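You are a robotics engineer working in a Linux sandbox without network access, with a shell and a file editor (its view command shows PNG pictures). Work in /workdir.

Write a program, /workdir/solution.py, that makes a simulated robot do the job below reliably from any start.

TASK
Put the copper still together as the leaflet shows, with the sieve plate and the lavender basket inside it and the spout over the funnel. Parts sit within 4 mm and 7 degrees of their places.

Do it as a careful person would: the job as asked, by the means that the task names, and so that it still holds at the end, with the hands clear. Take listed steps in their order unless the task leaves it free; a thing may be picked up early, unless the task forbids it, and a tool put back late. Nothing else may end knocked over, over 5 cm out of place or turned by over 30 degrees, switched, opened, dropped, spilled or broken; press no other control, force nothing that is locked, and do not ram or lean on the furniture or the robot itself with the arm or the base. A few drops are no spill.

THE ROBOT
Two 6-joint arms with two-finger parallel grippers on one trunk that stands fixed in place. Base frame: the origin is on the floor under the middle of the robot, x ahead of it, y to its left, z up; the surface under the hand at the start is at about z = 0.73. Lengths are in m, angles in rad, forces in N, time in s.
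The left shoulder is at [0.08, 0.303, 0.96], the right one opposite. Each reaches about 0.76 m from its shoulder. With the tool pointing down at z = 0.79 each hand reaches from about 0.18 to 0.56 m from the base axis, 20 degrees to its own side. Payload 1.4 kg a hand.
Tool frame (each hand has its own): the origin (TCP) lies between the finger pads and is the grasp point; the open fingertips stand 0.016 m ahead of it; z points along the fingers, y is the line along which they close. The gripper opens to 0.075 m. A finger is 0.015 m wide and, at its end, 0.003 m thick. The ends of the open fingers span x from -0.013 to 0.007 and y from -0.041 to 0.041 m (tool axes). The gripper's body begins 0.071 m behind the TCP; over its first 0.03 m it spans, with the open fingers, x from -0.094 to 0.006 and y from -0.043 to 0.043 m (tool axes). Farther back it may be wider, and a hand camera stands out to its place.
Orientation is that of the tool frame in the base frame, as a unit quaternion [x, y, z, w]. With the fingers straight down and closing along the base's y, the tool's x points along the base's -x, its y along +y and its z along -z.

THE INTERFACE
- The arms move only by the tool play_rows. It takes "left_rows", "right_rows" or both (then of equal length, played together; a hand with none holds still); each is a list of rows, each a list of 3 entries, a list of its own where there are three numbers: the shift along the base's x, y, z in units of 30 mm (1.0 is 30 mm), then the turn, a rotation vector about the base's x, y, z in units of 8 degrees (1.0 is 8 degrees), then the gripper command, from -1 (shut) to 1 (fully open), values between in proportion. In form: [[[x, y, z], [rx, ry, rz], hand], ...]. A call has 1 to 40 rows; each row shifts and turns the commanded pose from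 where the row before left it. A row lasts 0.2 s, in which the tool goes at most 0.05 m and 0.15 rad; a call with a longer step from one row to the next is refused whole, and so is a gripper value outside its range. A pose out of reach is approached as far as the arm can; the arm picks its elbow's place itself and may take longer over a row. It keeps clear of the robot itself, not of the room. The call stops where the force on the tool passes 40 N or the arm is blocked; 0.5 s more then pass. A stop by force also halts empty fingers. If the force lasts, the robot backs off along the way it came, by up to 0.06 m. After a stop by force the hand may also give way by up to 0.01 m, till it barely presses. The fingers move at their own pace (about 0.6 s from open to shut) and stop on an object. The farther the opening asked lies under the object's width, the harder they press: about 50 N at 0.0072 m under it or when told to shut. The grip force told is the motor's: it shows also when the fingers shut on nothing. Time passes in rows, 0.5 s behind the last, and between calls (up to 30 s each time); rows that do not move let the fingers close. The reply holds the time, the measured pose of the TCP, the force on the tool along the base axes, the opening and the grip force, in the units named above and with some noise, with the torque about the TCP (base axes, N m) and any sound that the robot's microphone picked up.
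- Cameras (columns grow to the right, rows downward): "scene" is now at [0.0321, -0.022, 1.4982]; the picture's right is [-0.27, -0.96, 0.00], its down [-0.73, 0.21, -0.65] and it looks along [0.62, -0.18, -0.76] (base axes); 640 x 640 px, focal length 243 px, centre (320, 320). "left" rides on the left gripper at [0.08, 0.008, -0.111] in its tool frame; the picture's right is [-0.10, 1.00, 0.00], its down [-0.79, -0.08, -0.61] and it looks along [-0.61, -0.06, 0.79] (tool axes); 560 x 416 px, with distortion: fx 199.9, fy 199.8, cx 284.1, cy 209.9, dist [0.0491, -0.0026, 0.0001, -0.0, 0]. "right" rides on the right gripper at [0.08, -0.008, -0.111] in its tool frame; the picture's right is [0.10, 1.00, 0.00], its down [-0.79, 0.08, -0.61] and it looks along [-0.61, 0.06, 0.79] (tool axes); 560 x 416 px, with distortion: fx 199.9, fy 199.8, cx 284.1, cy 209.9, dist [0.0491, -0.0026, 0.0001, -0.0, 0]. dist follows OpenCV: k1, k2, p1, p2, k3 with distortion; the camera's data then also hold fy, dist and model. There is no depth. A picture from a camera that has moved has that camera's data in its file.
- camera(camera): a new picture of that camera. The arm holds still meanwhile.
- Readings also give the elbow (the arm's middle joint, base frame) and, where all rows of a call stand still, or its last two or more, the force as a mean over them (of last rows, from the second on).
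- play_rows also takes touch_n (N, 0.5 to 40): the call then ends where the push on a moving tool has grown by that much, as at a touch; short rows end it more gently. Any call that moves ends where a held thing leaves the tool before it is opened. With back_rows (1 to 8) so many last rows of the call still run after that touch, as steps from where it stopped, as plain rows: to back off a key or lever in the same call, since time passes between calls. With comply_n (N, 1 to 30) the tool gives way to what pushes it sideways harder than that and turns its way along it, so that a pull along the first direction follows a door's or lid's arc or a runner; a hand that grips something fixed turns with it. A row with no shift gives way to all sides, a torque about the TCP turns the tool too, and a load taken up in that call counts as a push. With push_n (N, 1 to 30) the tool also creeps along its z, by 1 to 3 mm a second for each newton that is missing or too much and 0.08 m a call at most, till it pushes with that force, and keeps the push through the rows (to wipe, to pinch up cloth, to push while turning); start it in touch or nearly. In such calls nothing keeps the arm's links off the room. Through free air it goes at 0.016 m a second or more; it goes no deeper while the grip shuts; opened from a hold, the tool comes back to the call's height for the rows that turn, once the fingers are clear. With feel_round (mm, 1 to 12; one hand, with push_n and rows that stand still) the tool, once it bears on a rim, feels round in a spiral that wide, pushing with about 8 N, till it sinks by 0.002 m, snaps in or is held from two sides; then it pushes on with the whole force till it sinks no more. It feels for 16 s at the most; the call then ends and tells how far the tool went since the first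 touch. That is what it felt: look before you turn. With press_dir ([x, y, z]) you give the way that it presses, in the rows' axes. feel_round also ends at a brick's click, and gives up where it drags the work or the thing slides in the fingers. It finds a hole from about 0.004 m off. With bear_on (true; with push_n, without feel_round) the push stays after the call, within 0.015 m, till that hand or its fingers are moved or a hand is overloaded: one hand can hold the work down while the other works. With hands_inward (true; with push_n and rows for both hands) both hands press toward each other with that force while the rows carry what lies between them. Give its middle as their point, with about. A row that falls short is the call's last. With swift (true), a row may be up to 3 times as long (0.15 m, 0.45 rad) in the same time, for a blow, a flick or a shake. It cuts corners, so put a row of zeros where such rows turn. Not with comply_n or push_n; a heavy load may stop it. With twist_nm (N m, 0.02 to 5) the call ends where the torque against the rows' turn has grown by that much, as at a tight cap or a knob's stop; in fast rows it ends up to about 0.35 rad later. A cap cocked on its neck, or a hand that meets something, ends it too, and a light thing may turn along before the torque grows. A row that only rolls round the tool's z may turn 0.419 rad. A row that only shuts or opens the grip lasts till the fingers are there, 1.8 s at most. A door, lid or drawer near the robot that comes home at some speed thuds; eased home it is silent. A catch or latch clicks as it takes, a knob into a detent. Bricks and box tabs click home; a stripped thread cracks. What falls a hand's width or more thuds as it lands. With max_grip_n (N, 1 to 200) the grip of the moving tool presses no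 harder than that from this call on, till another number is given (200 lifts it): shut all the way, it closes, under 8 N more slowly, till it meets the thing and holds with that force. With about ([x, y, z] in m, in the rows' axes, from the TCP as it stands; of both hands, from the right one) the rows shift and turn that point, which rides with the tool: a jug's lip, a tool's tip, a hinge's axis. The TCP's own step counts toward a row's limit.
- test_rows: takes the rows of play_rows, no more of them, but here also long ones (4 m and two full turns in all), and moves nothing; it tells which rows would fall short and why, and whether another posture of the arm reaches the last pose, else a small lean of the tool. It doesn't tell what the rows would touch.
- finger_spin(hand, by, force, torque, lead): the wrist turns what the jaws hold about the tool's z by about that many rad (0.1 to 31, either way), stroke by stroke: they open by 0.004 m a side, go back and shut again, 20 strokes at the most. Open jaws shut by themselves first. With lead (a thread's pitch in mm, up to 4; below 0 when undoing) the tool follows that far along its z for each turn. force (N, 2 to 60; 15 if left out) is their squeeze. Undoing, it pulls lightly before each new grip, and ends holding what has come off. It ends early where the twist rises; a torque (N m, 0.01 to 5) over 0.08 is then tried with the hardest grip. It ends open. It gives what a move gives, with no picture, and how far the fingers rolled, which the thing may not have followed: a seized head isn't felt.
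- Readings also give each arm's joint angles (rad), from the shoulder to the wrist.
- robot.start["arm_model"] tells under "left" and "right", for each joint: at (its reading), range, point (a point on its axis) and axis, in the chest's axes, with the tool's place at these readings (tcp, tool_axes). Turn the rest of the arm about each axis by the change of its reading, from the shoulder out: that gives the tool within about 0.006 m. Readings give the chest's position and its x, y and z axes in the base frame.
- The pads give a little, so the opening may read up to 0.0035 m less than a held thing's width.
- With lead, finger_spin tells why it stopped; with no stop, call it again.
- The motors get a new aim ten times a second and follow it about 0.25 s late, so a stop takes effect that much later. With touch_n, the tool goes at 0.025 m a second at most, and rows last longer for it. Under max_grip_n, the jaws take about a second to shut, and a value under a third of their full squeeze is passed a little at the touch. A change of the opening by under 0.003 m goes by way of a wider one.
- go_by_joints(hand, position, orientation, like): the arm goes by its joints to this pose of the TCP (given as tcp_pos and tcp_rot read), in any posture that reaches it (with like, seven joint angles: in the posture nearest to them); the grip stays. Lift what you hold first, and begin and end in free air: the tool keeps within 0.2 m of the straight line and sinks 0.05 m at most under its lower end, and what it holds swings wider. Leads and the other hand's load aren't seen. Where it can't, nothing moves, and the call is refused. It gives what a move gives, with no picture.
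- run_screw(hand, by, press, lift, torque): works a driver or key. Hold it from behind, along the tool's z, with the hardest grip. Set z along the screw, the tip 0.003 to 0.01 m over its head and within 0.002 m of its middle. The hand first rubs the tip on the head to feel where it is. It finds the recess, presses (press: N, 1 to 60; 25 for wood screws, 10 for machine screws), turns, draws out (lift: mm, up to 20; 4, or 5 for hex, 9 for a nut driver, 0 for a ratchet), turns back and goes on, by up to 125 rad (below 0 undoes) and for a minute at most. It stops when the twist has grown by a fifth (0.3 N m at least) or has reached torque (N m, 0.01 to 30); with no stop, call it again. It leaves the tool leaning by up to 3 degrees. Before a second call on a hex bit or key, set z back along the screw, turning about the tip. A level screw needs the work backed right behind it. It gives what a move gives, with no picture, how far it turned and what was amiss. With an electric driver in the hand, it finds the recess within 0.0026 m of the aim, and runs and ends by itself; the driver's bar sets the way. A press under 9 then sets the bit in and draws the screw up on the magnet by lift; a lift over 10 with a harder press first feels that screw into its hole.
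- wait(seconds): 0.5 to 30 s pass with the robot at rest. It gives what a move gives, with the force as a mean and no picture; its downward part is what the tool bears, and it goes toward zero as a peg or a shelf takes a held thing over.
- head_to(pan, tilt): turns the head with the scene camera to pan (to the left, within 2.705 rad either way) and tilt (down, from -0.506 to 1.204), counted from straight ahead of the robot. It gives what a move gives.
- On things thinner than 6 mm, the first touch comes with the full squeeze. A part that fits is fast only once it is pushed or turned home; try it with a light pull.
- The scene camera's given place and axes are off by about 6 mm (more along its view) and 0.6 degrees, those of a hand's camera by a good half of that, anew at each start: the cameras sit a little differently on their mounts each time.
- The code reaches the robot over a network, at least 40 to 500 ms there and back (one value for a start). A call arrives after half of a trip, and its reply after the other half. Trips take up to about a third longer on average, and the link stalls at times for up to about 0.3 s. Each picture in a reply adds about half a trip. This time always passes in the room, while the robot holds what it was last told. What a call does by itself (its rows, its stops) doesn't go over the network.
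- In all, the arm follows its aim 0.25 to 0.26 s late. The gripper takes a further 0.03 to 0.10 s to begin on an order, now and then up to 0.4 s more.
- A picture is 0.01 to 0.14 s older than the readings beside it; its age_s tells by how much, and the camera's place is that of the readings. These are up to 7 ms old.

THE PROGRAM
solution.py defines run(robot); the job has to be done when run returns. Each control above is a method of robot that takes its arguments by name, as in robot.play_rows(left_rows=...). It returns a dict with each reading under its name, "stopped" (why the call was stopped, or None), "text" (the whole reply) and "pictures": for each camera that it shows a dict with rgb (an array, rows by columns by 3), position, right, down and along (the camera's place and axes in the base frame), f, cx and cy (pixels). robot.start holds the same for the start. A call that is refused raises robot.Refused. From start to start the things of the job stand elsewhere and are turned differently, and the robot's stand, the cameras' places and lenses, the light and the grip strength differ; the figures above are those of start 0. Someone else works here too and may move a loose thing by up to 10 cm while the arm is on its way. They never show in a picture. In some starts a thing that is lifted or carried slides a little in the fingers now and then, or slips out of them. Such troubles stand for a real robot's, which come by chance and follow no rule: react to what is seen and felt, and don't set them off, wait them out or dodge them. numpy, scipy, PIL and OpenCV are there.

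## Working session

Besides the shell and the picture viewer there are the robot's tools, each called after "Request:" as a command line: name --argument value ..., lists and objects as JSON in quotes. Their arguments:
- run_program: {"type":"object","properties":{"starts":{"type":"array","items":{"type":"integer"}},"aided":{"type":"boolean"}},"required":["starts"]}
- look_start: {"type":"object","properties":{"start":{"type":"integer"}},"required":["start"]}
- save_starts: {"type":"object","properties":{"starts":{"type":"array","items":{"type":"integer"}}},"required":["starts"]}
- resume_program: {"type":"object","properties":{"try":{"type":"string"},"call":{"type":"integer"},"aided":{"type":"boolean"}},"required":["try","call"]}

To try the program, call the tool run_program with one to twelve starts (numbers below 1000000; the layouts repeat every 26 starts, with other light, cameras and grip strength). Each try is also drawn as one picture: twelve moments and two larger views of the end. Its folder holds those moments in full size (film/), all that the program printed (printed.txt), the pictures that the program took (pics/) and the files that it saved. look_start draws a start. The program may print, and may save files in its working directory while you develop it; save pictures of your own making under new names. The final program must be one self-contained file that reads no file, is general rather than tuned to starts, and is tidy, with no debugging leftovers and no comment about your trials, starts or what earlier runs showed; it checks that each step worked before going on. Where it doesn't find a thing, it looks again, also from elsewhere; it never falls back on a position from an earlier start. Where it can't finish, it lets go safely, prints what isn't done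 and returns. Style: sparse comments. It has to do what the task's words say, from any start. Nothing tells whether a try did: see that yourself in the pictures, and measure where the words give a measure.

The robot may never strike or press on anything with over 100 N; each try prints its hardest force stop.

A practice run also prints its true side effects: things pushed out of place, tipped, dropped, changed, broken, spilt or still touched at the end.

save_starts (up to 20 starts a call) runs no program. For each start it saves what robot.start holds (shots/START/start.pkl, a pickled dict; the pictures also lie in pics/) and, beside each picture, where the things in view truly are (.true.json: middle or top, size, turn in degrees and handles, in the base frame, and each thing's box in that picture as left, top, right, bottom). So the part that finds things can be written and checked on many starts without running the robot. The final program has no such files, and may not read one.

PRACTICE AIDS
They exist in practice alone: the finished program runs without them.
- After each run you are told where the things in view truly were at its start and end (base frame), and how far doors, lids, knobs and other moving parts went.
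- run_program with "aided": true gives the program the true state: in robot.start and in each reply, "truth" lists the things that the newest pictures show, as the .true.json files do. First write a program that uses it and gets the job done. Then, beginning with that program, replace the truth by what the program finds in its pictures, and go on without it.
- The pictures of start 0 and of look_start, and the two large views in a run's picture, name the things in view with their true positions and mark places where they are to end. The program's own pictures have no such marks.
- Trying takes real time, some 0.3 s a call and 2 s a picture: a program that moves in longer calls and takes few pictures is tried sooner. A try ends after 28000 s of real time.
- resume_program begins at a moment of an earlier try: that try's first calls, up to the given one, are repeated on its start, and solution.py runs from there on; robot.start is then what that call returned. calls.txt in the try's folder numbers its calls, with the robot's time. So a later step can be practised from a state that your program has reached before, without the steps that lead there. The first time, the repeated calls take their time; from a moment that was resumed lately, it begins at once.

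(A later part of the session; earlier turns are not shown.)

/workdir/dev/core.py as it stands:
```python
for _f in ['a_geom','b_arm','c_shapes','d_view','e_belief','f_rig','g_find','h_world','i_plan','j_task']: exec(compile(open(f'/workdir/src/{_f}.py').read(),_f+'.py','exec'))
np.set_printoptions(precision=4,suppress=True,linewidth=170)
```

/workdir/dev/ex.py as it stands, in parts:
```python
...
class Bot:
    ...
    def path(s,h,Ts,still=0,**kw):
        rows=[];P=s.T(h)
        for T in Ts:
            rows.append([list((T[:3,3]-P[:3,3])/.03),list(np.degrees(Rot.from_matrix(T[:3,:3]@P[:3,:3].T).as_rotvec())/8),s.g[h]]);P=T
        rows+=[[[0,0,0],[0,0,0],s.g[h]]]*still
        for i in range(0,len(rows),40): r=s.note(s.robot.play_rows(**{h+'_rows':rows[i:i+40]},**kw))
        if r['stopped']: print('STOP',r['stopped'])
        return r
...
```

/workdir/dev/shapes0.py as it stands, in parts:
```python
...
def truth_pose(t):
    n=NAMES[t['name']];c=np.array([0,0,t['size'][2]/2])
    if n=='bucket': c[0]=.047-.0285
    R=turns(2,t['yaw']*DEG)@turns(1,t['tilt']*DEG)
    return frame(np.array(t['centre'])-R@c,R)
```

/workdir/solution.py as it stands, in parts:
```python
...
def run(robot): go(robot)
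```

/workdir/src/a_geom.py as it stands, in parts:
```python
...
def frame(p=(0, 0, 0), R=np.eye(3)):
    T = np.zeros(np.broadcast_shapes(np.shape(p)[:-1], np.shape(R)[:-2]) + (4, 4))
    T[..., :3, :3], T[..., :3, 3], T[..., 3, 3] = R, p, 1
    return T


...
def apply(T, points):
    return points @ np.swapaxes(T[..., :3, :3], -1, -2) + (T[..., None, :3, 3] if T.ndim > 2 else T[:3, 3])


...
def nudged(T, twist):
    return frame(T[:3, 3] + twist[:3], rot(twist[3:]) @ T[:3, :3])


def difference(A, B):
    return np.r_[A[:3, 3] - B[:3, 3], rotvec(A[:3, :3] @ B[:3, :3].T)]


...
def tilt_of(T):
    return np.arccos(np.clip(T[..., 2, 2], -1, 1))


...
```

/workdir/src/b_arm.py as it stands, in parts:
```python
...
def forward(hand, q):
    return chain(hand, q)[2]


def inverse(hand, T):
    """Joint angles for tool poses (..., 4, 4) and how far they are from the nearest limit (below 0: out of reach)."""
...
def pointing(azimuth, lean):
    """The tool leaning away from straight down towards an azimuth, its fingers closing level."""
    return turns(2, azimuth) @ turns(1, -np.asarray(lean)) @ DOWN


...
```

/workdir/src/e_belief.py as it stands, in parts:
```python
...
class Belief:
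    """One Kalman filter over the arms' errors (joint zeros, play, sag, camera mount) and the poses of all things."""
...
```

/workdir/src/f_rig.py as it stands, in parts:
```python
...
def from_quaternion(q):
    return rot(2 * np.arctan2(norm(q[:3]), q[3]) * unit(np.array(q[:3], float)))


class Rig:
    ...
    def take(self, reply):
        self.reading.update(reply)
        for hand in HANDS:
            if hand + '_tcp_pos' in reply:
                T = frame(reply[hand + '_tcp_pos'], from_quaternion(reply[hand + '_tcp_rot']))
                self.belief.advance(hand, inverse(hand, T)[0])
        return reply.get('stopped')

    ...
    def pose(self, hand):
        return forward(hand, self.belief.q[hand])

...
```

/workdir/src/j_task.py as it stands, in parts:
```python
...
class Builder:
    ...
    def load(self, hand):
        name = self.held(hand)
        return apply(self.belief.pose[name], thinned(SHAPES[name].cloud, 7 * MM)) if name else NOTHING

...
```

View /workdir/pics/a.png

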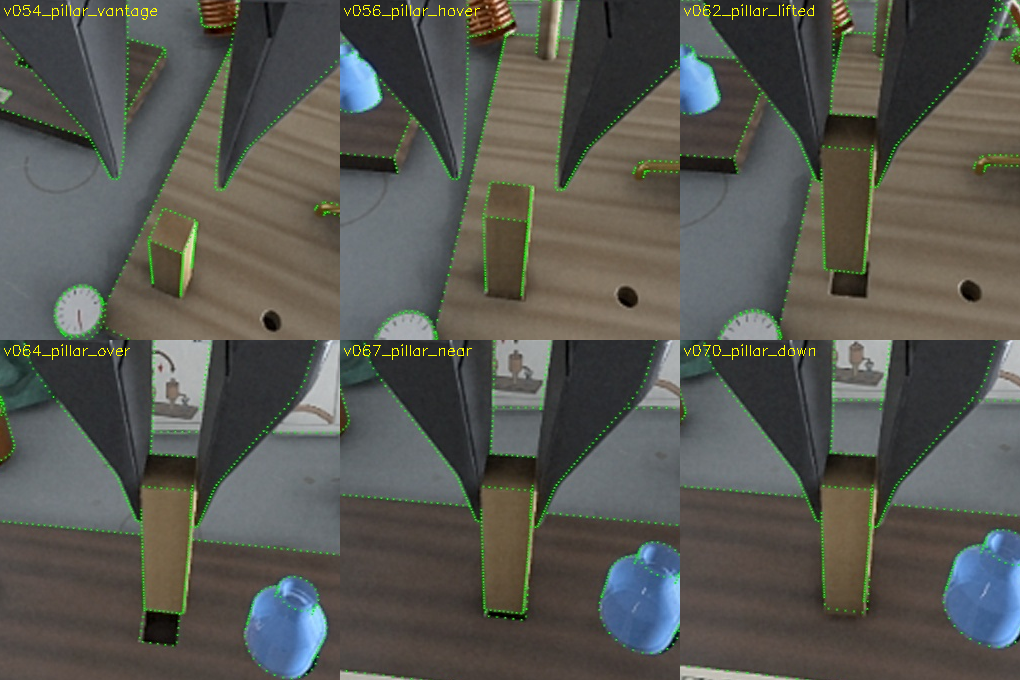

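```bash
cd /workdir/dev; cat > lag.py <<'E'
from core import *
import pickle,sys
def series(run):
    rec,log=pickle.load(open(f'/workdir/runs/{run}/rec.pkl','rb'))
    s=int(run.split('start')[1]);st=pickle.load(open(f'/workdir/shots/{s}/start.pkl','rb'))
    P=lambda r,h:frame(r[h+'_tcp_pos'],from_quaternion(r[h+'_tcp_rot']))
    cmd={h:P(st,h) for h in HANDS};q={h:inverse(h,cmd[h])[0] for h in HANDS};out={h:[] for h in HANDS}
    for i,(n,k,r) in enumerate(log):
        if n!='play_rows': continue
        for h in HANDS:
            if h+'_rows' in k:
                c0=inverse(h,cmd[h])[0];path=[c0]
                for a,b,g in k[h+'_rows']:
                    cmd[h]=nudged(cmd[h],np.r_[np.array(a)*.03,np.array(b)*8*DEG]);path.append(inverse(h,cmd[h])[0])
                qn=inverse(h,P(r,h))[0]
                out[h].append(dict(i=i+1,c0=c0,c=path[-1],path=np.array(path),q0=q[h],q=qn,t=r['t'],w=r[h+'_grip_width'],F=r[h+'_contact_force'],stop=r['stopped'],T=P(r,h),C=cmd[h].copy()));q[h]=qn
                if r['stopped']: cmd[h]=P(r,h)
    return out
if __name__=='__main__':
    o=series(sys.argv[1])[sys.argv[2]]
    for e in o[int(sys.argv[3]):int(sys.argv[4])]:
        f=lambda v:' '.join('%6.1f'%x for x in v*1e3)
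        print('%3d dc %s | dq %s | lag %s'%(e['i'],f(np.clip(e['c']-e['c0'],-.099,.099)),f(np.clip(e['q']-e['q0'],-.099,.099)),f(e['c']-e['q'])))
E
python lag.py 014_start4 right 7 50
```

```text
 30 dc   99.0  -99.0   99.0   70.1    3.2  -99.0 | dq   99.0  -99.0   99.0   65.7    1.2  -99.0 | lag    6.8   -4.9    2.5    3.8   -4.0   -6.3
 32 dc  -99.0   99.0  -80.8  -99.0  -51.9  -99.0 | dq  -99.0   99.0  -73.9  -99.0  -52.4  -99.0 | lag   -3.4    2.2   -4.5   -0.2   -3.6   -4.5
 34 dc  -29.3   99.0  -99.0  -99.0    8.2   15.7 | dq  -29.5   99.0  -96.4  -99.0    4.6    6.5 | lag   -3.1    9.8   -8.9   -1.0   -0.1    4.8
 36 dc   -0.9   99.0   49.4  -99.0    3.3    9.9 | dq   -0.3   99.0   42.1  -99.0   -1.1    6.2 | lag   -3.6   11.0   -1.7    0.3    4.3    8.4
 37 dc    2.5   22.0   14.9  -26.4    1.1   -1.0 | dq    1.2   25.9   15.4  -26.0    2.4    6.1 | lag   -2.3    7.1   -2.1   -0.1    3.0    1.4
 38 dc    2.6    6.2    2.6  -13.4   -1.2   -7.0 | dq    0.7   11.0   -1.2   -7.0    1.2   -0.2 | lag   -0.5    2.3    1.6   -6.5    0.5   -5.4
 39 dc    0.0    0.0    0.0    0.0    0.0    0.0 | dq   -0.1   -0.4    2.6  -12.6    0.5   -3.2 | lag   -0.4    2.7   -1.0    6.1   -0.0   -2.2
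 40 dc    0.8  -63.1  -19.2   82.2   -0.2   -0.7 | dq    1.9  -55.3   -8.3   78.4   -0.8   -1.3 | lag   -1.5   -5.1  -11.8    9.8    0.5   -1.6
 42 dc   99.0   99.0  -99.0   99.0   64.2   99.0 | dq   99.0   99.0  -99.0   99.0   66.5   99.0 | lag   -0.6    3.7   -0.4    0.9   -1.9    0.7
 44 dc    9.9   17.7   57.4  -81.6  -11.6   -2.7 | dq    7.5   21.0   44.2  -68.9   -6.2   -2.2 | lag    1.8    0.4   12.8  -11.8   -7.2    0.2
 45 dc    3.9   10.2    6.6  -20.8   -6.6   -2.8 | dq    4.6    7.3   11.3  -21.3   -9.6   -1.0 | lag    1.1    3.3    8.1  -11.3   -4.2   -1.7
 47 dc   -1.1    1.0   11.8  -14.7    3.6    0.4 | dq   -0.2    0.8   17.1  -19.8   -0.2    0.2 | lag    0.2    3.5    2.9   -6.2   -0.4   -1.5
 48 dc   -1.2   18.7   -4.2  -15.1    3.0   -0.8 | dq   -0.5   15.2   -3.5   -9.8    0.5    0.4 | lag   -0.6    6.9    2.1  -11.5    2.2   -2.7
 50 dc    0.0    0.0    0.0    0.0    0.0    0.0 | dq   -1.7    1.6   -2.8   -3.7    3.6   -0.6 | lag    1.1    5.3    4.9   -7.8   -1.4   -2.1
 51 dc   -0.8  -80.3  -91.4   99.0    0.3    0.8 | dq    0.5  -60.4  -86.4   99.0    0.3    0.9 | lag   -0.2  -14.6   -0.1    2.3   -1.4   -2.2
 53 dc  -99.0  -99.0   99.0  -99.0   30.2   98.2 | dq  -99.0  -99.0   99.0  -99.0   28.5   94.6 | lag   -4.9   -9.9    5.0    1.4    0.3    1.3
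 55 dc    3.0   99.0  -76.7  -74.7   -7.3  -17.7 | dq    0.2   99.0  -74.9  -71.3   -6.7  -11.2 | lag   -2.1   -2.0    3.3   -2.0   -0.3   -5.2
 57 dc    1.6   73.9   45.5  -99.0    5.9    9.5 | dq    1.1   69.6   41.8  -99.0    1.6   -1.3 | lag   -1.6    2.3    7.0   -4.6    3.9    5.6
 58 dc    2.3   26.5   13.6  -36.2    1.7    4.0 | dq    1.4   29.3   12.5  -37.6   -0.2    2.8 | lag   -0.7   -0.5    8.1   -3.3    5.9    6.8
 59 dc    2.3    7.4    7.3  -15.2    1.9    1.2 | dq    0.0    6.9   13.3  -21.5    7.0    5.0 | lag    1.6   -0.0    2.1    3.0    0.8    3.0
 60 dc    0.0    0.0    0.0    0.0    0.0    0.0 | dq    1.9    2.3    0.6   -1.2   -2.1    2.5 | lag   -0.3   -2.3    1.4    4.2    2.9    0.6
 61 dc    0.1  -85.1  -59.8   99.0   -0.0   -0.1 | dq   -1.1  -79.1  -55.8   99.0    1.1   -0.9 | lag    0.9   -8.3   -2.5    5.4    1.8    1.4
 63 dc   99.0   99.0  -99.0   99.0   99.0   99.0 | dq   99.0   99.0  -99.0   99.0   99.0   99.0 | lag    5.3    7.6   -7.0   -0.1    1.5   -2.0
 65 dc   14.2   18.8   45.8  -68.8  -16.6   -8.6 | dq   15.1   29.5   26.6  -57.7   -9.0   -8.0 | lag    4.4   -3.0   12.3  -11.2   -6.1   -2.6
 66 dc   -0.1    1.1   17.6  -21.2   -7.3   -2.4 | dq    2.7   -1.3   17.4  -19.8  -10.0   -0.2 | lag    1.6   -0.6   12.5  -12.6   -3.4   -4.7
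 68 dc   -4.6   -3.2   22.0  -19.8    0.6   -1.7 | dq   -3.8   -1.5   21.3  -19.6    2.3   -2.7 | lag    0.8   -2.3   13.2  -12.8   -5.1   -3.7
 69 dc   -4.0   24.3   11.9  -37.3   -0.6   -0.3 | dq   -1.5   18.8   14.2  -37.2   -1.5   -1.6 | lag   -1.7    3.2   10.9  -13.0   -4.2   -2.5
 71 dc    0.0    0.0    0.0    0.0    0.0    0.0 | dq   -0.7   -0.2    3.4   -7.3    0.6   -1.6 | lag   -1.0    3.4    7.5   -5.6   -4.8   -0.8
 72 dc   -0.6  -48.9  -76.6   99.0    0.1    0.6 | dq   -0.9  -29.5  -75.4   99.0   -1.0   -0.6 | lag   -0.7  -16.0    6.4   -3.4   -3.7    0.3
 74 dc  -99.0  -99.0   99.0   99.0  -99.0  -99.0 | dq  -99.0  -99.0   99.0   99.0  -99.0  -99.0 | lag   -4.9   -1.4    4.0    6.3   -2.4   -5.2
 97 dc   99.0   99.0  -99.0  -99.0   76.6   99.0 | dq   99.0   99.0  -99.0  -99.0   75.9   99.0 | lag    6.4   11.4   -8.9   -3.4   -1.6   -1.0
 99 dc  -11.9   99.0   92.0  -99.0   99.0   99.0 | dq   -2.3   99.0   71.6  -99.0   99.0   99.0 | lag   -3.2    3.0   11.5  -12.8    7.0    3.7
101 dc   -9.9   51.1   53.0  -98.2    6.9    4.5 | dq  -12.2   49.0   51.0  -99.0   12.4    3.2 | lag   -1.0    5.1   13.4   -9.9    1.5    5.0
102 dc    1.6   21.0    0.3  -15.7   -5.5   -1.5 | dq    2.5   18.6   10.5  -22.0   -6.4   -0.7 | lag   -1.9    7.5    3.3   -3.6    2.4    4.1
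103 dc    1.4    9.9   -7.1   -4.4    0.9   -0.9 | dq   -0.2   13.4   -4.2   -2.2    1.1    2.2 | lag   -0.3    4.0    0.4   -5.8    2.1    1.0
104 dc    0.0    0.0    0.0    0.0    0.0    0.0 | dq    0.9    4.1   -9.6    3.3    0.6    1.2 | lag   -1.2   -0.0    9.9   -9.0    1.5   -0.2
105 dc   -0.1  -74.9  -33.6   99.0    0.0    0.1 | dq   -0.5  -63.4  -22.1   96.3   -0.4   -1.1 | lag   -0.8  -11.5   -1.5    3.1    1.9    1.0
107 dc   99.0  -80.8  -60.1   81.4  -99.0  -99.0 | dq   99.0  -94.1  -67.1   87.3  -99.0  -99.0 | lag    4.6    1.8    5.5   -2.8   -9.5   -9.3
109 dc    7.9   33.9   33.6  -52.2  -11.3  -11.1 | dq    8.3   36.6   24.1  -43.0  -13.7  -15.8 | lag    4.2   -0.9   14.9  -11.9   -7.0   -4.5
110 dc    1.8   10.2    4.6  -17.6    0.7    1.7 | dq    2.7   12.7    5.4  -22.2    0.5   -0.8 | lag    3.4   -3.4   14.1   -7.4   -6.8   -2.0
112 dc   -2.7   -4.6   16.4  -11.1    2.7    4.7 | dq   -1.3    0.1   17.7  -11.3   -0.9   -0.8 | lag    2.0   -8.0   12.8   -7.2   -3.2    3.5
113 dc   -2.7   24.6    6.6  -36.5    1.7    3.5 | dq   -1.2   16.8    3.2  -24.3   -0.4   -0.4 | lag    0.6   -0.2   16.3  -19.4   -1.0    7.4
115 dc    0.0    0.0    0.0    0.0    0.0    0.0 | dq   -1.8    0.1   -0.2    0.0    4.2    6.8 | lag    2.3   -0.3   16.5  -19.4   -5.1    0.5
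```

```bash
cd /workdir; cp solution.py dev/stub.py; cat > dev/x_fric.py <<'E'
from spy import *
def run(robot):
    B=Belief();rig=Rig(robot,B);h='right';log=[]
    cmd=[rig.pose(h)]
    def go(poses,still=0,tag=''):
        P=[cmd[0],*poses];steps=[difference(b,a) for a,b in zip(P,P[1:])]+[np.zeros(6)]*still
        rows=[[(s[:3]/.03).tolist(),(s[3:]/(8*DEG)).tolist(),1] for s in steps]
        r=robot.play_rows(right_rows=rows);rig.take(r);cmd[0]=P[-1]
        log.append((tag,r['t'],inverse(h,cmd[0])[0],B.q[h].copy(),r['right_joint angles'],r['stopped'],r['right_contact_force']))
    def line(q,n,**k):
        a=inverse(h,cmd[0])[0];go(forward(h,np.linspace(a,q,n+1)[1:]),**k)
    q0=inverse(h,frame((.45,-.2,.93),pointing(.3,20*DEG)))[0]
    line(q0,14,tag='long')
    for k in range(10): go([],1,'still')
    for k in range(3):
        r=robot.wait(seconds=3);rig.take(r);log.append(('wait',r['t'],inverse(h,cmd[0])[0],B.q[h].copy(),r['right_joint angles'],r['stopped'],r['right_contact_force']))
    q=q0.copy()
    for sgn,n in((1,10),(-1,16),(1,12)):
        for k in range(n):
            q=q+sgn*.003*np.array([1,1,1,-1,1,1]);line(q,1,still=1,tag='ramp')
    for k in range(4): go([],3,'still')
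    rng=np.random.default_rng(0)
    for k in range(12):
        q=q0+rng.normal(size=6)*.06;line(q,4,still=2,tag='move')
        go([],3,'still')
        if k%2: go(forward(h,q+np.outer([1,1,-.85,-.85,.7,.7,-.55,-.55,.4,.4,-.25,-.25,0],[.008,.016,.02,-.02,.012,.012])),1,'dither')
        else: go([],14,'hold')
    pickle.dump(log,open('log.pkl','wb'))
E
cat > solution.py <<'E'
import sys,os; os.environ['OMP_NUM_THREADS']=os.environ['OPENBLAS_NUM_THREADS']='1'; sys.path.insert(0,'/workdir/dev')
from x_fric import *
E
```

```text
(no output)
```

Request:
run_program --starts '[0]' --aided true

```text
start 0: the program ran to its end; ended at 172 s after 92 calls; force stops 0; side effects: none; picture: runs/015_start0/film.png
truly, at the start (base frame, m): still base middle [0.547, -0.224, 0.741], turned -89.0 degrees; spirit burner middle [0.412, -0.117, 0.746], turned -32.0 degrees; stove ring middle [0.446, 0.219, 0.754], turned -94.0 degrees; copper boiler middle [0.575, 0.1, 0.773], turned -95.0 degrees; sieve plate middle [0.398, -0.047, 0.751], turned 150.0 degrees; copper column middle [0.469, 0.005, 0.764], turned -95.0 degrees; lavender basket middle [0.371, -0.203, 0.749], turned -60.0 degrees; onion helmet middle [0.566, -0.004, 0.766], turned -95.0 degrees; square pillar middle [0.37, -0.443, 0.773], turned -87.0 degrees; blue receiving flask middle [0.343, -0.655, 0.754], turned -134.0 degrees; porcelain funnel middle [0.654, -0.378, 0.745], turned 126.0 degrees; cooling bucket middle [0.518, -0.496, 0.781], turned -166.0 degrees; cooling coil middle [0.465, -0.638, 0.769], turned 104.0 degrees; swan neck middle [0.591, -0.499, 0.782], turned -87.0 degrees; thermometer middle [0.348, -0.301, 0.745], turned -158.0 degrees; boiler board middle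 [0.479, 0.056, 0.736], turned -95.0 degrees
truly, at the end (base frame, m): still base middle [0.547, -0.224, 0.741], turned -89.0 degrees; spirit burner middle [0.412, -0.117, 0.746], turned -32.0 degrees; stove ring middle [0.446, 0.219, 0.754], turned -94.0 degrees; copper boiler middle [0.575, 0.1, 0.773], turned -95.0 degrees; sieve plate middle [0.398, -0.047, 0.751], turned 150.0 degrees; copper column middle [0.469, 0.005, 0.764], turned -95.0 degrees; lavender basket middle [0.371, -0.203, 0.749], turned -60.0 degrees; onion helmet middle [0.566, -0.004, 0.766], turned -95.0 degrees; square pillar middle [0.37, -0.443, 0.773], turned -87.0 degrees; porcelain funnel middle [0.654, -0.378, 0.745], turned 126.0 degrees; cooling bucket middle [0.518, -0.496, 0.781], turned -166.0 degrees; thermometer middle [0.348, -0.301, 0.745], turned -158.0 degrees; boiler board middle [0.479, 0.056, 0.736], turned -95.0 degrees; green t-shirt middle [0.763, -0.006, 0.762], its own corners (two of the hem, then the upper outer ends) [[0.684, -0.01, 0.731], [0.756, -0.002, 0.731], [0.812, -0.104, 0.731], [0.708, 0.071, 0.731]], the middle of its top edge [0.847, -0.028, 0.735], 21% lying open; cooler board middle [0.479, -0.506, 0.766], turned -87.0 degrees; still leaflet middle [0.809, -0.353, 0.863], turned -88.0 degrees
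```

```bash
cd /workdir/dev; python - <<'E'
from core import *
import pickle
L=pickle.load(open('../runs/015_start0/log.pkl','rb'))
f=lambda v:' '.join('%5.1f'%x for x in v*1e3)
pq=L[0][3]
for i,(tag,t,c,q,j,st,F) in enumerate(L):
    d=difference(forward('right',c),forward('right',q))
    if i<14 or i%2==0 or tag!='ramp': print('%-6s %5.1f lag %s | dq %s | mm %s'%(tag,t,f(c-q),f(np.clip(q-pq,-.099,.099)),f(d[:3])))
    pq=q
E
```

```text
long     3.6 lag   0.9   5.9 -10.2   2.7   1.5  -0.7 | dq   0.0   0.0   0.0   0.0   0.0   0.0 | mm   1.8   1.1   0.6
still    4.7 lag   1.1   6.1 -10.0   2.3   1.4  -1.0 | dq  -0.3  -0.2  -0.2   0.4   0.1   0.2 | mm   1.8   1.2   0.5
still    5.9 lag   0.9   6.0  -9.6   1.9   1.5  -0.7 | dq   0.3   0.0  -0.4   0.4  -0.1  -0.2 | mm   1.8   1.1   0.4
still    7.0 lag   0.9   5.6  -9.1   1.8   1.5  -0.8 | dq  -0.1   0.4  -0.5   0.1   0.0   0.1 | mm   1.7   1.1   0.4
still    8.2 lag   0.9   5.6  -9.1   1.8   1.5  -0.8 | dq   0.0   0.0   0.0   0.0   0.0   0.0 | mm   1.7   1.1   0.4
still    9.3 lag   0.9   5.6  -9.1   1.8   1.5  -0.8 | dq   0.0   0.0   0.0   0.0   0.0   0.0 | mm   1.7   1.1   0.4
still   10.5 lag   0.7   5.6  -8.9   1.7   1.6  -0.5 | dq   0.3   0.1  -0.1   0.0  -0.1  -0.2 | mm   1.7   1.0   0.4
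still   11.6 lag   0.6   6.9 -11.1   4.5   1.8  -0.5 | dq   0.0  -1.4   2.2  -2.8  -0.2  -0.0 | mm   1.6   1.0   0.4
still   12.7 lag   0.6   7.0 -10.8   4.1   1.8  -0.5 | dq   0.0  -0.1  -0.3   0.4   0.0   0.0 | mm   1.6   1.0   0.3
still   13.8 lag   0.6   7.0 -10.8   4.1   1.8  -0.5 | dq   0.0   0.0   0.0   0.0   0.0   0.0 | mm   1.6   1.0   0.3
still   14.9 lag   0.4   6.9 -10.7   4.1   1.9  -0.3 | dq   0.3   0.1  -0.1   0.0  -0.1  -0.2 | mm   1.6   0.9   0.3
wait    18.8 lag   0.5   6.5 -10.2   4.0   1.8  -0.4 | dq  -0.1   0.4  -0.5   0.1   0.0   0.1 | mm   1.5   0.9   0.3
wait    22.7 lag   0.3   6.1  -9.2   3.4   1.9  -0.2 | dq   0.2   0.4  -1.0   0.5  -0.1  -0.2 | mm   1.4   0.8   0.2
wait    26.6 lag   0.1   5.7  -8.6   3.3   2.0  -0.0 | dq   0.2   0.5  -0.6   0.2  -0.1  -0.2 | mm   1.3   0.7   0.2
ramp    28.0 lag   2.0   9.3  -7.6   4.0   2.5  -1.8 | dq   1.1  -0.6   2.0  -3.7   2.5   4.8 | mm   0.5   1.5  -1.5
ramp    30.6 lag  -2.5   3.8  -1.0   1.1   7.6   4.8 | dq   6.3   2.5   2.7  -5.5   1.2   1.8 | mm  -0.1   0.0  -1.2
ramp    33.3 lag  -1.4   2.9   1.5  -1.9   6.1   2.5 | dq   3.7   4.5   2.1  -2.8   3.2   8.1 | mm  -0.2   0.3  -1.4
ramp    35.9 lag   1.2   4.8   1.9  -3.9   7.4   4.6 | dq   4.1  -0.7   6.0  -1.5   2.0   1.6 | mm  -0.2   1.5  -2.2
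ramp    38.5 lag   1.5   5.3  -0.6  -3.0   2.0   1.8 | dq   5.6   5.7   0.1   0.2  -0.2   0.6 | mm   0.4   1.0  -1.8
ramp    41.1 lag   1.3   0.6  -5.8   5.0  -0.7  -1.7 | dq  -2.2  -0.6   1.7  -1.3   2.4  -0.2 | mm   0.3   0.6   1.2
ramp    43.8 lag  -3.0  -4.1  -6.9   8.5  -2.0  -4.1 | dq  -0.6  -2.5   4.0  -5.4  -2.8  -3.0 | mm   0.5  -1.3   3.2
ramp    46.4 lag  -5.5  -8.0  -3.7  -1.4  -1.3  -0.1 | dq  -2.0  -2.4  -5.2   7.7  -3.0  -7.8 | mm   2.3  -1.9   4.2
ramp    49.1 lag  -3.4  -2.2  -9.5   8.5  -5.1  -6.6 | dq  -3.4  -3.4   2.4  -2.6  -3.9  -0.0 | mm   1.2  -1.7   3.2
ramp    51.8 lag  -1.1  -4.4  -5.3  -0.3  -5.2  -5.2 | dq  -4.5  -1.8  -6.0   8.0  -2.2  -5.5 | mm   1.9  -0.6   3.2
ramp    54.5 lag  -3.1  -5.8   0.5  -3.0  -3.5  -2.5 | dq  -1.6  -0.5  -9.9   6.3  -3.8  -9.9 | mm   1.2  -1.5   2.2
ramp    57.2 lag  -2.7  -5.3   0.5  -0.5   1.1  -4.6 | dq  -1.9  -5.9   0.2  -2.0  -7.0  -2.7 | mm   0.3  -0.7   1.9
ramp    59.8 lag  -4.1  -6.7  -3.9   5.0  -0.6  -7.9 | dq  -2.7  -1.3  -0.7   0.1  -1.9  -0.9 | mm   0.3  -1.4   3.5
ramp    62.5 lag  -2.9  -4.1  -6.5   9.0  -1.1  -0.7 | dq   0.1  -2.4   8.0  -9.9   3.5  -0.8 | mm   0.0  -1.4   3.1
ramp    65.2 lag   0.0   2.4  -2.5   2.5   6.3  -0.2 | dq   1.9   0.2   2.2  -2.4  -1.5   4.7 | mm  -0.2   1.0  -0.3
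ramp    67.8 lag  -0.5   4.5  -7.1   4.0   2.2   4.0 | dq   5.3  -1.3  10.0  -7.6   5.3   0.1 | mm   0.9   0.2   0.2
ramp    70.6 lag   1.7   8.4  -6.4   1.3   5.1   2.4 | dq   3.5   1.3   1.3   1.4   2.5   4.2 | mm   0.8   1.7  -1.4
ramp    73.2 lag   3.5   4.7  -2.7   2.0   3.6  -0.6 | dq   3.5   4.8   2.1  -3.0   4.8   5.7 | mm  -0.4   2.0  -1.1
ramp    75.9 lag   2.0   2.9   2.9  -1.6   7.2  -1.1 | dq   3.2   3.9   0.9  -1.1   3.0   6.7 | mm  -1.1   1.8  -1.8
still   78.8 lag  -1.1   6.9   1.7   0.6   9.1   0.3 | dq   0.1  -0.4   0.5  -0.1  -0.0  -0.1 | mm  -1.1   0.8  -3.1
still   80.3 lag  -1.4   6.8   1.5   0.9   9.2   0.5 | dq   0.2   0.2   0.2  -0.3  -0.1  -0.2 | mm  -1.1   0.7  -3.0
still   81.8 lag  -1.4   6.8   1.5   0.9   9.2   0.5 | dq   0.0   0.0   0.0   0.0   0.0   0.0 | mm  -1.1   0.7  -3.0
still   83.3 lag  -1.5   7.1   0.7   1.4   9.2   0.6 | dq   0.1  -0.3   0.8  -0.5  -0.0  -0.1 | mm  -1.0   0.7  -2.9
move    85.4 lag  -5.1  -0.5  -6.0  12.7  -5.8   2.2 | dq  -6.8 -18.4  27.1  13.1 -35.1   2.1 | mm  -0.5  -3.3   1.5
still   87.0 lag  -5.1  -0.5  -6.0  12.7  -5.8   2.2 | dq   0.0   0.0   0.0   0.0   0.0   0.0 | mm  -0.5  -3.3   1.5
hold    90.7 lag  -4.9  -0.0  -6.6  12.8  -5.9   2.0 | dq  -0.2  -0.5   0.6  -0.2   0.1   0.2 | mm  -0.4  -3.2   1.5
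move    92.8 lag   4.3   2.0   1.8  -9.4  -4.5  -7.8 | dq  61.5  62.7 -89.0 -60.0  -6.7  -9.4 | mm   1.1   1.9  -0.8
still   94.4 lag   4.1   1.6   2.8 -10.0  -4.4  -7.6 | dq   0.2   0.4  -1.0   0.6  -0.1  -0.1 | mm   1.0   1.8  -0.9
dither  98.1 lag  -0.6   4.4  -9.3   3.1  -1.6  -1.5 | dq   4.7  -2.8  12.1 -13.1  -2.8  -6.1 | mm   1.7   0.1   0.9
move   100.3 lag   0.5  -7.5  -7.2  12.6   3.2  -4.6 | dq -99.0 -58.0 -34.6  22.6  -0.1 -18.3 | mm  -1.2   0.8   4.5
still  101.8 lag   0.5  -7.5  -7.2  12.6   3.2  -4.6 | dq   0.0   0.0   0.0   0.0   0.0   0.0 | mm  -1.2   0.8   4.5
hold   105.6 lag   0.6  -7.9  -5.9  11.6   3.2  -4.7 | dq  -0.0   0.3  -1.2   0.9   0.0   0.0 | mm  -1.3   0.8   4.3
move   107.7 lag   4.1  -1.8   3.7   7.7  -2.3  -1.2 | dq  99.0  69.6  57.4  99.0  -1.8  36.6 | mm  -3.1   0.4  -0.4
still  109.2 lag   4.1  -3.2   5.9   5.1  -2.5  -1.2 | dq  -0.0   1.5  -2.2   2.7   0.2  -0.0 | mm  -3.0   0.4  -0.4
dither 112.9 lag   1.1   1.2  -6.0   8.4  -2.9  -4.1 | dq   3.0  -4.4  11.8  -3.4   0.4   2.9 | mm  -0.4   0.0   1.0
move   115.1 lag   0.4  -8.5   0.3  -6.3   4.9  -3.6 | dq  30.2 -47.3 -43.2 -99.0   4.7  -8.3 | mm   1.1   1.6   3.7
still  116.6 lag   0.3  -8.9   1.4  -6.8   5.0  -3.5 | dq   0.2   0.4  -1.0   0.6  -0.1  -0.2 | mm   1.0   1.5   3.6
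hold   120.3 lag   0.4  -9.2   2.2  -7.4   4.9  -3.6 | dq  -0.1   0.3  -0.9   0.5   0.0   0.1 | mm   0.9   1.5   3.5
move   122.4 lag  -2.2  -7.2   4.5   4.2   4.3  -0.3 | dq -99.0 -20.2  32.7  76.2  40.9   4.8 | mm  -2.0  -0.5   1.3
still  124.0 lag  -1.9  -7.2   4.5   4.2   4.3  -0.5 | dq  -0.3  -0.1   0.1  -0.0   0.1   0.2 | mm  -2.0  -0.4   1.3
dither 127.7 lag  -3.0  -5.3   7.5  -6.1  -1.3   3.4 | dq   1.1  -1.9  -3.0  10.3   5.6  -4.0 | mm  -0.1  -1.6   0.1
move   129.8 lag   0.0  -3.3  17.9  -7.6  -5.4   2.6 | dq  18.3   2.8  46.2  58.6 -84.3  70.3 | mm  -2.9  -1.6  -3.3
still  131.4 lag  -0.0  -3.0  17.4  -7.4  -5.4   2.7 | dq   0.1  -0.4   0.5  -0.1  -0.0  -0.1 | mm  -2.8  -1.6  -3.3
hold   135.1 lag  -0.1  -2.7  16.5  -6.9  -5.4   2.7 | dq   0.1  -0.3   0.8  -0.5  -0.0  -0.1 | mm  -2.7  -1.6  -3.2
move   137.2 lag   2.8   3.1   0.2  -3.2   2.2   2.6 | dq  99.0  48.9 -14.8 -99.0  99.0  26.9 | mm   0.1   1.5  -1.1
still  138.7 lag   2.8   3.1   0.2  -3.2   2.2   2.6 | dq   0.0   0.0   0.0   0.0   0.0   0.0 | mm   0.1   1.5  -1.1
dither 142.4 lag   2.5  -1.0  -3.6   2.7  -3.0  -4.7 | dq   0.3   4.1   3.8  -5.9   5.2   7.3 | mm   0.2   0.8   1.3
move   144.6 lag   0.7   8.5  -3.1  -1.4  -2.6  -4.7 | dq  29.1  22.5   5.1 -49.5 -88.1 -78.2 | mm   0.7   0.3  -2.4
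still  146.1 lag   0.7   8.5  -3.1  -1.4  -2.6  -4.7 | dq   0.0   0.0   0.0   0.0   0.0   0.0 | mm   0.7   0.3  -2.4
hold   149.8 lag   0.5   8.4  -2.9  -1.5  -2.6  -4.5 | dq   0.2   0.1  -0.2   0.1  -0.1  -0.2 | mm   0.7   0.2  -2.4
move   151.9 lag  -7.8  -7.9   0.4   2.9   2.5  -1.1 | dq -99.0 -39.0   1.0  99.0 -75.8 -82.5 | mm  -0.1  -2.6   2.7
still  153.4 lag  -7.8  -7.9   0.4   2.9   2.5  -1.1 | dq   0.0   0.0   0.0   0.0   0.0   0.0 | mm  -0.1  -2.6   2.7
dither 157.1 lag  -1.8  -1.7  -0.5   0.2  -1.8   1.4 | dq  -6.0  -6.1   0.9   2.7   4.3  -2.5 | mm   0.3  -1.0   0.8
move   159.2 lag  -0.2  -2.9  -2.9  -0.1   5.7   6.6 | dq  49.6 -92.7  81.0 -71.3  83.2  19.0 | mm   0.8   0.8   1.9
still  160.8 lag  -0.5  -3.0  -2.8  -0.1   5.8   6.8 | dq   0.3   0.1  -0.1   0.0  -0.1  -0.3 | mm   0.8   0.7   1.9
hold   164.5 lag  -0.5  -2.7  -3.3  -0.0   5.8   6.9 | dq   0.1  -0.4   0.5  -0.1  -0.0  -0.1 | mm   0.9   0.7   1.9
move   166.7 lag   1.1   1.5  -0.4  -2.5  -5.7   4.4 | dq  99.0  99.0 -69.3 -99.0  -5.1  59.0 | mm   0.8  -0.4  -0.4
still  168.2 lag   1.4   1.5   0.8  -3.7  -5.8   4.1 | dq  -0.3  -0.1  -1.1   1.2   0.1   0.3 | mm   0.7  -0.3  -0.7
dither 171.9 lag  -3.3  -2.6  -5.4   6.0   0.6   1.2 | dq   4.7   4.2   6.1  -9.7  -6.4   2.9 | mm   0.8  -1.1   2.3
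```

```bash
cd /workdir/dev; python - <<'E'
from core import *
import pickle
from shapes0 import truth_pose
rec,log=pickle.load(open('../runs/014_start4/rec.pkl','rb'))
for i in (191,192): print(i,log[i][0],log[i][2]['stopped'],'|',log[i][2]['text'][:900],'\n')
print(set(l[2].get('stopped') for l in log))
print({k for l in log for k in l[2]})
for run in ('014_start2','014_start4'):
    rec,log=pickle.load(open(f'../runs/{run}/rec.pkl','rb'))
    for r in rec:
        if r['name']=='pillar':
            t=r['truth'];T=r['things']['pillar']
            if 'pillar' in t and 'base' in t:
                G=r['things']['base']@inv(truth_pose(t['base']))
                print(run,r['tag'],np.round((apply(T,.039*Z)-apply(G,np.array(t['pillar']['centre'])))*1e3,1),'tilt %.1f'%(tilt_of(T)/DEG),t['pillar']['tilt'],t['pillar']['size'],np.round(apply(inv(r['tools']['right'])@T,.039*Z)*1e3,1))
    print([(n,v['size']) for n,v in rec[0]['truth'].items()])
E
```

```text
191 play_rows None | t: 390.6
left_tcp_pos: [0.2323, 0.3177, 1.0131]
left_tcp_rot: [-0.015, 0.991, 0.009, 0.13]
left_contact_force: [0.4, -0.7, 0.3]
left_mean force: [0.43, -0.15, 0.33]
left_moment: [0.05, -0.05, -0.01]
left_grip_width: 0.0552
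left_grip_force: 0.1
left_joint angles: [-0.087, -0.438, 0.0, 2.018, 1.3, 1.573, -0.058]
left_elbow: [-0.0309, 0.2918, 1.1991]
right_tcp_pos: [0.4476, -0.2627, 0.7989]
right_tcp_rot: [0.011, 0.972, 0.001, 0.233]
right_contact_force: [-1.1, 0.6, -0.1]
right_mean force: [0.09, -0.05, 0.35]
right_moment: [-0.02, 0.03, 0.0]
right_grip_width: 0.0182
right_grip_force: 13.1
right_joint angles: [0.105, 0.431, 0.0, 2.101, 0.14, 1.621, 0.113]
right_elbow: [0.19, -0.286, 1.2]
right joints allow a turn about the tool's z of: [1.92, -2.269]
chest position: [0.0, -0.0001, 0.9601]
chest axes: [[1.0, 0.0, 0.0], [0.0, 1.0, 0.0], [0.0, 0.0, 1.0]]
head pan, tilt: [-0.202, 1.002] 

192 play_rows stopped in row 7 (right hand): the held thing left the tool; the commanded pose is now the measured one | t: 392.9
left_tcp_pos: [0.2324, 0.3176, 1.013]
left_tcp_rot: [-0.015, 0.991, 0.009, 0.13]
left_contact_force: [0.1, -0.7, 0.4]
left_mean force: [0.57, -0.12, -0.15]
left_moment: [0.01, -0.02, 0.0]
left_grip_width: 0.0552
left_grip_force: 0.0
left_joint angles: [-0.086, -0.436, 0.0, 2.018, 1.3, 1.573, -0.058]
left_elbow: [-0.0309, 0.2918, 1.1991]
right_tcp_pos: [0.4463, -0.2638, 0.8351]
right_tcp_rot: [0.011, 0.973, 0.001, 0.23]
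right_contact_force: [-1.0, 0.8, -0.7]
right_mean force: [1.05, 0.39, -0.16]
right_moment: [-0.02, -0.04, -0.06]
right_grip_width: 0.0
right_grip_force: 42.5
right_joint angles: [0.103, 0.346, 0.0, 2.047, 0.288, 1.62, 0.113]
right_elbow: [0.169, -0.2891, 1.208]
right joints allow a turn about the tool's z of: [1.92, -2.269]
chest position: [0.0, -0.0001, 0.9601]
chest axes: [[1.0, 0.0, 0.0], [0.0, 1.0, 0.0], [0.0, 0.0, 1.0]]
head pan, tilt: [-0.202, 1.002]
stopped 

{None, 'stopped in row 7 (right hand): the held thing left the tool; the commanded pose is now the measured one'}
{'chest position', 'right_joint angles', 't', 'left_grip_width', 'left_elbow', 'chest axes', 'left_contact_force', 'right_grip_force', 'right_contact_force', "right joints allow a turn about the tool's z of", 'head pan, tilt', 'left_joint angles', 'left_tcp_pos', 'stopped in row 7 (right hand)', 'right_tcp_pos', 'left_tcp_rot', 'right_tcp_rot', 'right_grip_width', 'text', 'left_mean force', 'taken', 'stopped', 'right_moment', 'left_grip_force', 'left_moment', 'right_elbow', "left joints allow a turn about the tool's z of", 'right_mean force'}
014_start2 vantage [ 1.7 -1.1 -2.8] tilt 0.8 0 [0.018, 0.018, 0.078] [  0.6  -1.9 108.7]
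014_start2 hover [ 2.6 -0.9 -3.9] tilt 0.4 0 [0.018, 0.018, 0.078] [ 9.6  0.  72.4]
014_start2 lifted [ 4.2 -1.1 -4.6] tilt 2.2 1 [0.018, 0.018, 0.078] [ 3.1  0.2 35.3]
014_start2 over [ 4.4  0.3 -5.2] tilt 0.2 2 [0.018, 0.018, 0.078] [ 3.1  0.3 35.4]
014_start2 near [ 4.3  0.8 -5.3] tilt 0.2 2 [0.018, 0.018, 0.078] [ 3.1  0.3 35.5]
014_start2 down [ 6.4  0.2 -5.3] tilt 1.3 1 [0.018, 0.018, 0.078] [ 1.8  0.5 35.9]
014_start2 left [-28.   -0.4  27.1] tilt 0.0 90 [0.018, 0.018, 0.078] [ 3.8  0.5 58.5]
[('base', [0.29, 0.12, 0.022]), ('burner', [0.03, 0.03, 0.032]), ('stove', [0.058, 0.057, 0.048]), ('boiler', [0.074, 0.074, 0.07]), ('sieve', [0.034, 0.034, 0.027]), ('column', [0.043, 0.043, 0.052]), ('basket', [0.034, 0.034, 0.038]), ('helmet', [0.056, 0.056, 0.056]), ('pillar', [0.018, 0.018, 0.078]), ('flask', [0.034, 0.034, 0.048]), ('funnel', [0.034, 0.034, 0.03]), ('bucket', [0.094, 0.057, 0.07]), ('coil', [0.05, 0.05, 0.078]), ('swan', [0.137, 0.018, 0.091]), ('thermometer', [0.026, 0.026, 0.031]), ('cooler board', [0.2, 0.29, 0.072])]
014_start4 vantage [-1.5 -0.7  0.1] tilt 0.0 0 [0.018, 0.018, 0.078] [  7.3  -3.  104.2]
014_start4 hover [-1.7 -0.5 -0. ] tilt 0.0 0 [0.018, 0.018, 0.078] [25.6  1.2 73.1]
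014_start4 lifted [ 0.2 -0.1 -1.2] tilt 0.5 0 [0.018, 0.018, 0.078] [ 9.7 -0.6 34.3]
014_start4 over [ 0.2  2.  -1.2] tilt 0.8 1 [0.018, 0.018, 0.078] [ 9.6 -0.2 34.8]
014_start4 near [ 1.   2.2 -1.1] tilt 0.1 0 [0.018, 0.018, 0.078] [ 9.4 -0.2 35. ]
014_start4 down [ 0.9  3.  -2.3] tilt 0.4 1 [0.018, 0.018, 0.078] [ 8.9 -0.1 35.5]
014_start4 left [ 0.6  2.2 -1.6] tilt 0.0 0 [0.018, 0.018, 0.078] [18.9 -1.7 67.4]
[('base', [0.29, 0.12, 0.022]), ('burner', [0.03, 0.03, 0.032]), ('stove', [0.058, 0.057, 0.048]), ('boiler', [0.074, 0.074, 0.07]), ('sieve', [0.034, 0.034, 0.027]), ('column', [0.043, 0.043, 0.052]), ('basket', [0.034, 0.034, 0.038]), ('helmet', [0.056, 0.056, 0.056]), ('pillar', [0.018, 0.018, 0.078]), ('flask', [0.034, 0.034, 0.048]), ('funnel', [0.034, 0.034, 0.03]), ('bucket', [0.094, 0.057, 0.07]), ('coil', [0.05, 0.05, 0.078]), ('swan', [0.137, 0.018, 0.091]), ('thermometer', [0.026, 0.026, 0.031]), ('cooler board', [0.2, 0.29, 0.072])]
```

```bash
cd /workdir/dev; python - <<'E'
from core import *
import pickle,collections
from shapes0 import truth_pose
T=pickle.load(open('truths.pkl','rb'))
print(type(T),list(T)[:3], list(T[0].items())[1] if isinstance(T[0],dict) else T[0][:2])
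H=collections.defaultdict(collections.Counter)
for s in range(26):
    for n,t in T[s].items():
        if n in PARTS:
            if t['tilt']<3: H[n][round((t['centre'][2]-t['size'][2]/2-TABLE)*1e3*2)/2]+=1
            else: H[n]['t%d/z%d/s%d'%(t['tilt'],round((t['centre'][2]-TABLE)*1e3),s)]+=1
for n,c in H.items(): print(n,dict(c))
E
cat data.py shapes0.py | head -70
```

```text
<class 'dict'> [0, 1, 2] ('burner', {'name': 'spirit burner', 'centre': [0.412, -0.117, 0.746], 'size': [0.03, 0.03, 0.032], 'yaw': -32.0, 'tilt': 0, 'foot_top_z': [0.73, 0.762]})
burner {0.0: 8, 12.0: 12, 't90/z15/s3': 1, 't11/z26/s5': 1, 't131/z12/s9': 1, 't17/z27/s18': 1, 't90/z15/s19': 1, 8.0: 1}
stove {0.0: 15, 12.0: 9, 't13/z30/s7': 1, 't16/z31/s12': 1}
boiler {8.0: 14, 0.0: 11, 't7/z38/s4': 1}
sieve {'t41/z21/s0': 1, 11.5: 11, -0.5: 12, 't43/z21/s9': 1, 't9/z24/s14': 1}
column {8.0: 6, 0.0: 20}
basket {0.0: 15, 12.0: 8, 't8/z29/s12': 1, 't116/z14/s17': 1, 't27/z24/s22': 1}
helmet {8.0: 9, 0.0: 15, 't7/z30/s9': 1, 't7/z30/s14': 1}
pillar {4.0: 26}
flask {0.0: 13, 16.0: 7, 't90/z17/s3': 1, 't90/z17/s13': 1, 't90/z17/s15': 1, 't90/z17/s19': 1, 't90/z17/s22': 1, 't90/z17/s23': 1}
funnel {0.0: 22, 4.0: 3, 't60/z11/s15': 1}
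bucket {16.0: 15, 0.0: 5, 't8/z37/s6': 1, 't6/z38/s7': 1, 't90/z21/s12': 1, 't90/z21/s13': 1, 't27/z40/s18': 1, 't90/z21/s25': 1}
coil {0.0: 13, 't26/z45/s2': 1, 't22/z45/s3': 1, 16.0: 10, 't90/z25/s14': 1}
swan {6.5: 26}
thermometer {-0.5: 25, 2.5: 1}
import glob,pickle,json
from shapes0 import *
from show import *
def rundir(s): return [d for d in sorted(glob.glob(f'/workdir/runs/01[123]_start{s}'))][0]
def survey(s):
    L=pickle.load(open(rundir(s)+'/log.pkl','rb'));V=[];truth={}
    for c in ['scene','left','right']:
        for t in json.load(open(f'/workdir/shots/{s}/pics/000_{c}.true.json'))['things']: truth[NAMES.get(t['name'],t['name'])]=t
    for e in L:
        v=View(e['cam'],e['pic']);v.q={h:inverse(h,e['T'][h])[0] for h in HANDS};v.width=e['w'];V.append(v)
        for t in e['truth'] or []: truth[NAMES.get(t['name'],t['name'])]=t
    return V,truth
def calibrated(s):
    V,tr=survey(s);P,E,poses=pickle.load(open(rundir(s)+'/calib.pkl','rb'))
    for v,p in zip(V,P): v.pose=p
    return V,tr,E,poses
from core import *
SPEC={
'burner':[('L',[(0,0,BRASS),(14,0),(15,1),(15,17.5),(12,20.7),(7,22),(7,26),(2.8,26,WHITE),(2.8,31),(0,31)],{})],
'stove':[('L',[(26.5,0,BLACK),(29,0),(29,48),(26.5,48),(26.5,0.01)],{})],
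'boiler':[('L',[(0,0,COPPER),(23.7,0),(24.6,1.9),(29.5,5.6),(34.3,13.1),(36.3,24.1),(36.6,26.7,BRASS),(37.3,28),(36.6,29.3,COPPER),(34.8,41.4),(27.4,50.8),(21,56),(21,70),(18.6,70),(18.6,56),(0,56)],{'vague':[13,14]})],
'sieve':[('L',[(0,0,STEEL),(17,0),(17,2),(2.4,2,BRASS),(2.4,16.4),(6,16.4),(6,25.5),(5,26.5),(0,26.5)],{})],
'column':[('L',[(13,0,COPPER),(16.8,0),(16.8,8),(21,8),(21,43.5,BRASS),(21.6,45),(21.6,47.3),(21,48.7,COPPER),(21,52),(18.6,52),(18.6,19),(13,19),(13,0.01)],{'vague':[10,11]})],
'basket':[('L',[(0,0,STEEL),(16,0),(17.2,1.1),(17.2,16),(15.8,16),(15.8,15,PURPLE),(2.4,15.2,BRASS),(2.4,28),(6,28),(6,37),(5,38),(0,38)],{})],
'helmet':[('L',[(0,0,COPPER),(16.8,0),(16.8,8),(21,8),(25.1,12),(27.8,19.7),(26.6,28.1),(20.3,36.1),(11.8,41.6),(9,45.7),(9,56),(6.6,56),(5.2,53),(5.2,46),(0,46)],{})],
'pillar':[('B',[(-9,9),(-9,9),(0,78)],PINE)],
'flask':[('L',[(0,0,BLUE),(15.8,0),(17,1.3),(17,27.7),(8.5,38),(8.5,48),(0,48)],{})],
'funnel':[('L',[(2.5,0,WHITE),(4.3,0),(4.3,9.4),(17,21.6),(17,30),(15.2,30),(15.2,23),(2.5,10.9),(2.5,.01)],{})],
'thermometer':[('L',[(0,0,STEEL),(2.9,0),(2.9,21),(13,21),(13,31),(12.2,31,WHITE),(0,31)],{})],
'bucket':[('L',[(0,10,COPPER),(28.3,10),(28.3,68.7),(27.5,70),(26.2,70),(25.8,68),(25.8,12.5),(0,12.5)],{'vague':[6]}),('B',[(-19,19),(-19,19),(0,10)],BRASS),('T',[(28,0,20),(59.5,0,19),(62,0,16.5),(62,0,9)],3,BRASS)],
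'coil':[('L',[(0,0,COPPER),(23.6,0),(24.9,1.2),(24.9,3),(24,4),(24,42),(18,42),(18,3),(4.3,3),(4.3,65),(9,65),(9,78),(6.6,78),(5.2,75),(5.2,68),(0,68)],{'vague':[4,5,6,7,8]})],
'swan':[('L',[(0,56,COPPER),(4,56),(4,65,BRASS),(9,65),(9,91),(4.2,91),(3.3,89),(3.3,80),(0,80)],{'at':(-60,0,0)}),('L',[(0,0,COPPER),(4,0),(4,9.3,BRASS),(8,9.3),(8,16),(0,16)],{'at':(60,0,0)}),('T',[(-52.2,0,72.4),(-35.9,0,81.8),(-18.5,0,84.9),(3.3,0,81.6),(22.7,0,71.8),(41.1,0,55),(53.5,0,38.5),(59.3,0,25.7),(60,0,15)],4.4,COPPER)],
'base':[('B',[(-145,145),(-60,60),(0,16)],WALNUT),('L',[(16.3,16,BRASS),(25.3,16),(25.3,20),(23.7,22),(16.3,22),(16.3,16.01)],{'at':(-85,0,0)}),('C',(97,0,18),16,WALNUT,WALNUT),('R',(35,0,9.6,9.6),16,WALNUT,WALNUT),('R',(0,-47,45,6.5),16,WHITE,WALNUT)],
'boiler board':[('B',[(-100,100),(-145,145),(0,12)],PINE)],
'cooler board':[('B',[(-100,100),(-145,145),(0,16)],PINE),('L',[(0,16,PINE),(9,16),(9,72),(0,72)],{'at':(-60,112,0)})],
}
NAMES={'still base':'base','spirit burner':'burner','stove ring':'stove','copper boiler':'boiler','sieve plate':'sieve','copper column':'column','lavender basket':'basket','onion helmet':'helmet','square pillar':'pillar','blue receiving flask':'flask','porcelain funnel':'funnel','cooling bucket':'bucket','cooling coil':'coil','swan neck':'swan','thermometer':'thermometer','boiler board':'boiler board','cooler board':'cooler board'}
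def piece(s):
    k=s[0]
    if k=='L': return Lathe(s[1],**s[2])
    if k=='B': return box(*s[1],s[2])
    if k=='T': return Tube(*s[1:])
    if k=='C': return Mark(circle(*s[1]),*s[2:])
    if k=='R': return Mark(rectangle(*s[1]),*s[2:])
    if k=='H': return Hull(*s[1:])
def build(n,spec=None): return Shape(*[piece(s) for s in (spec or SPEC)[n]],step=.012 if 'board' in n or n=='base' else .003)
def truth_pose(t):
    n=NAMES[t['name']];c=np.array([0,0,t['size'][2]/2])
    if n=='bucket': c[0]=.047-.0285
    R=turns(2,t['yaw']*DEG)@turns(1,t['tilt']*DEG)
    return frame(np.array(t['centre'])-R@c,R)
```

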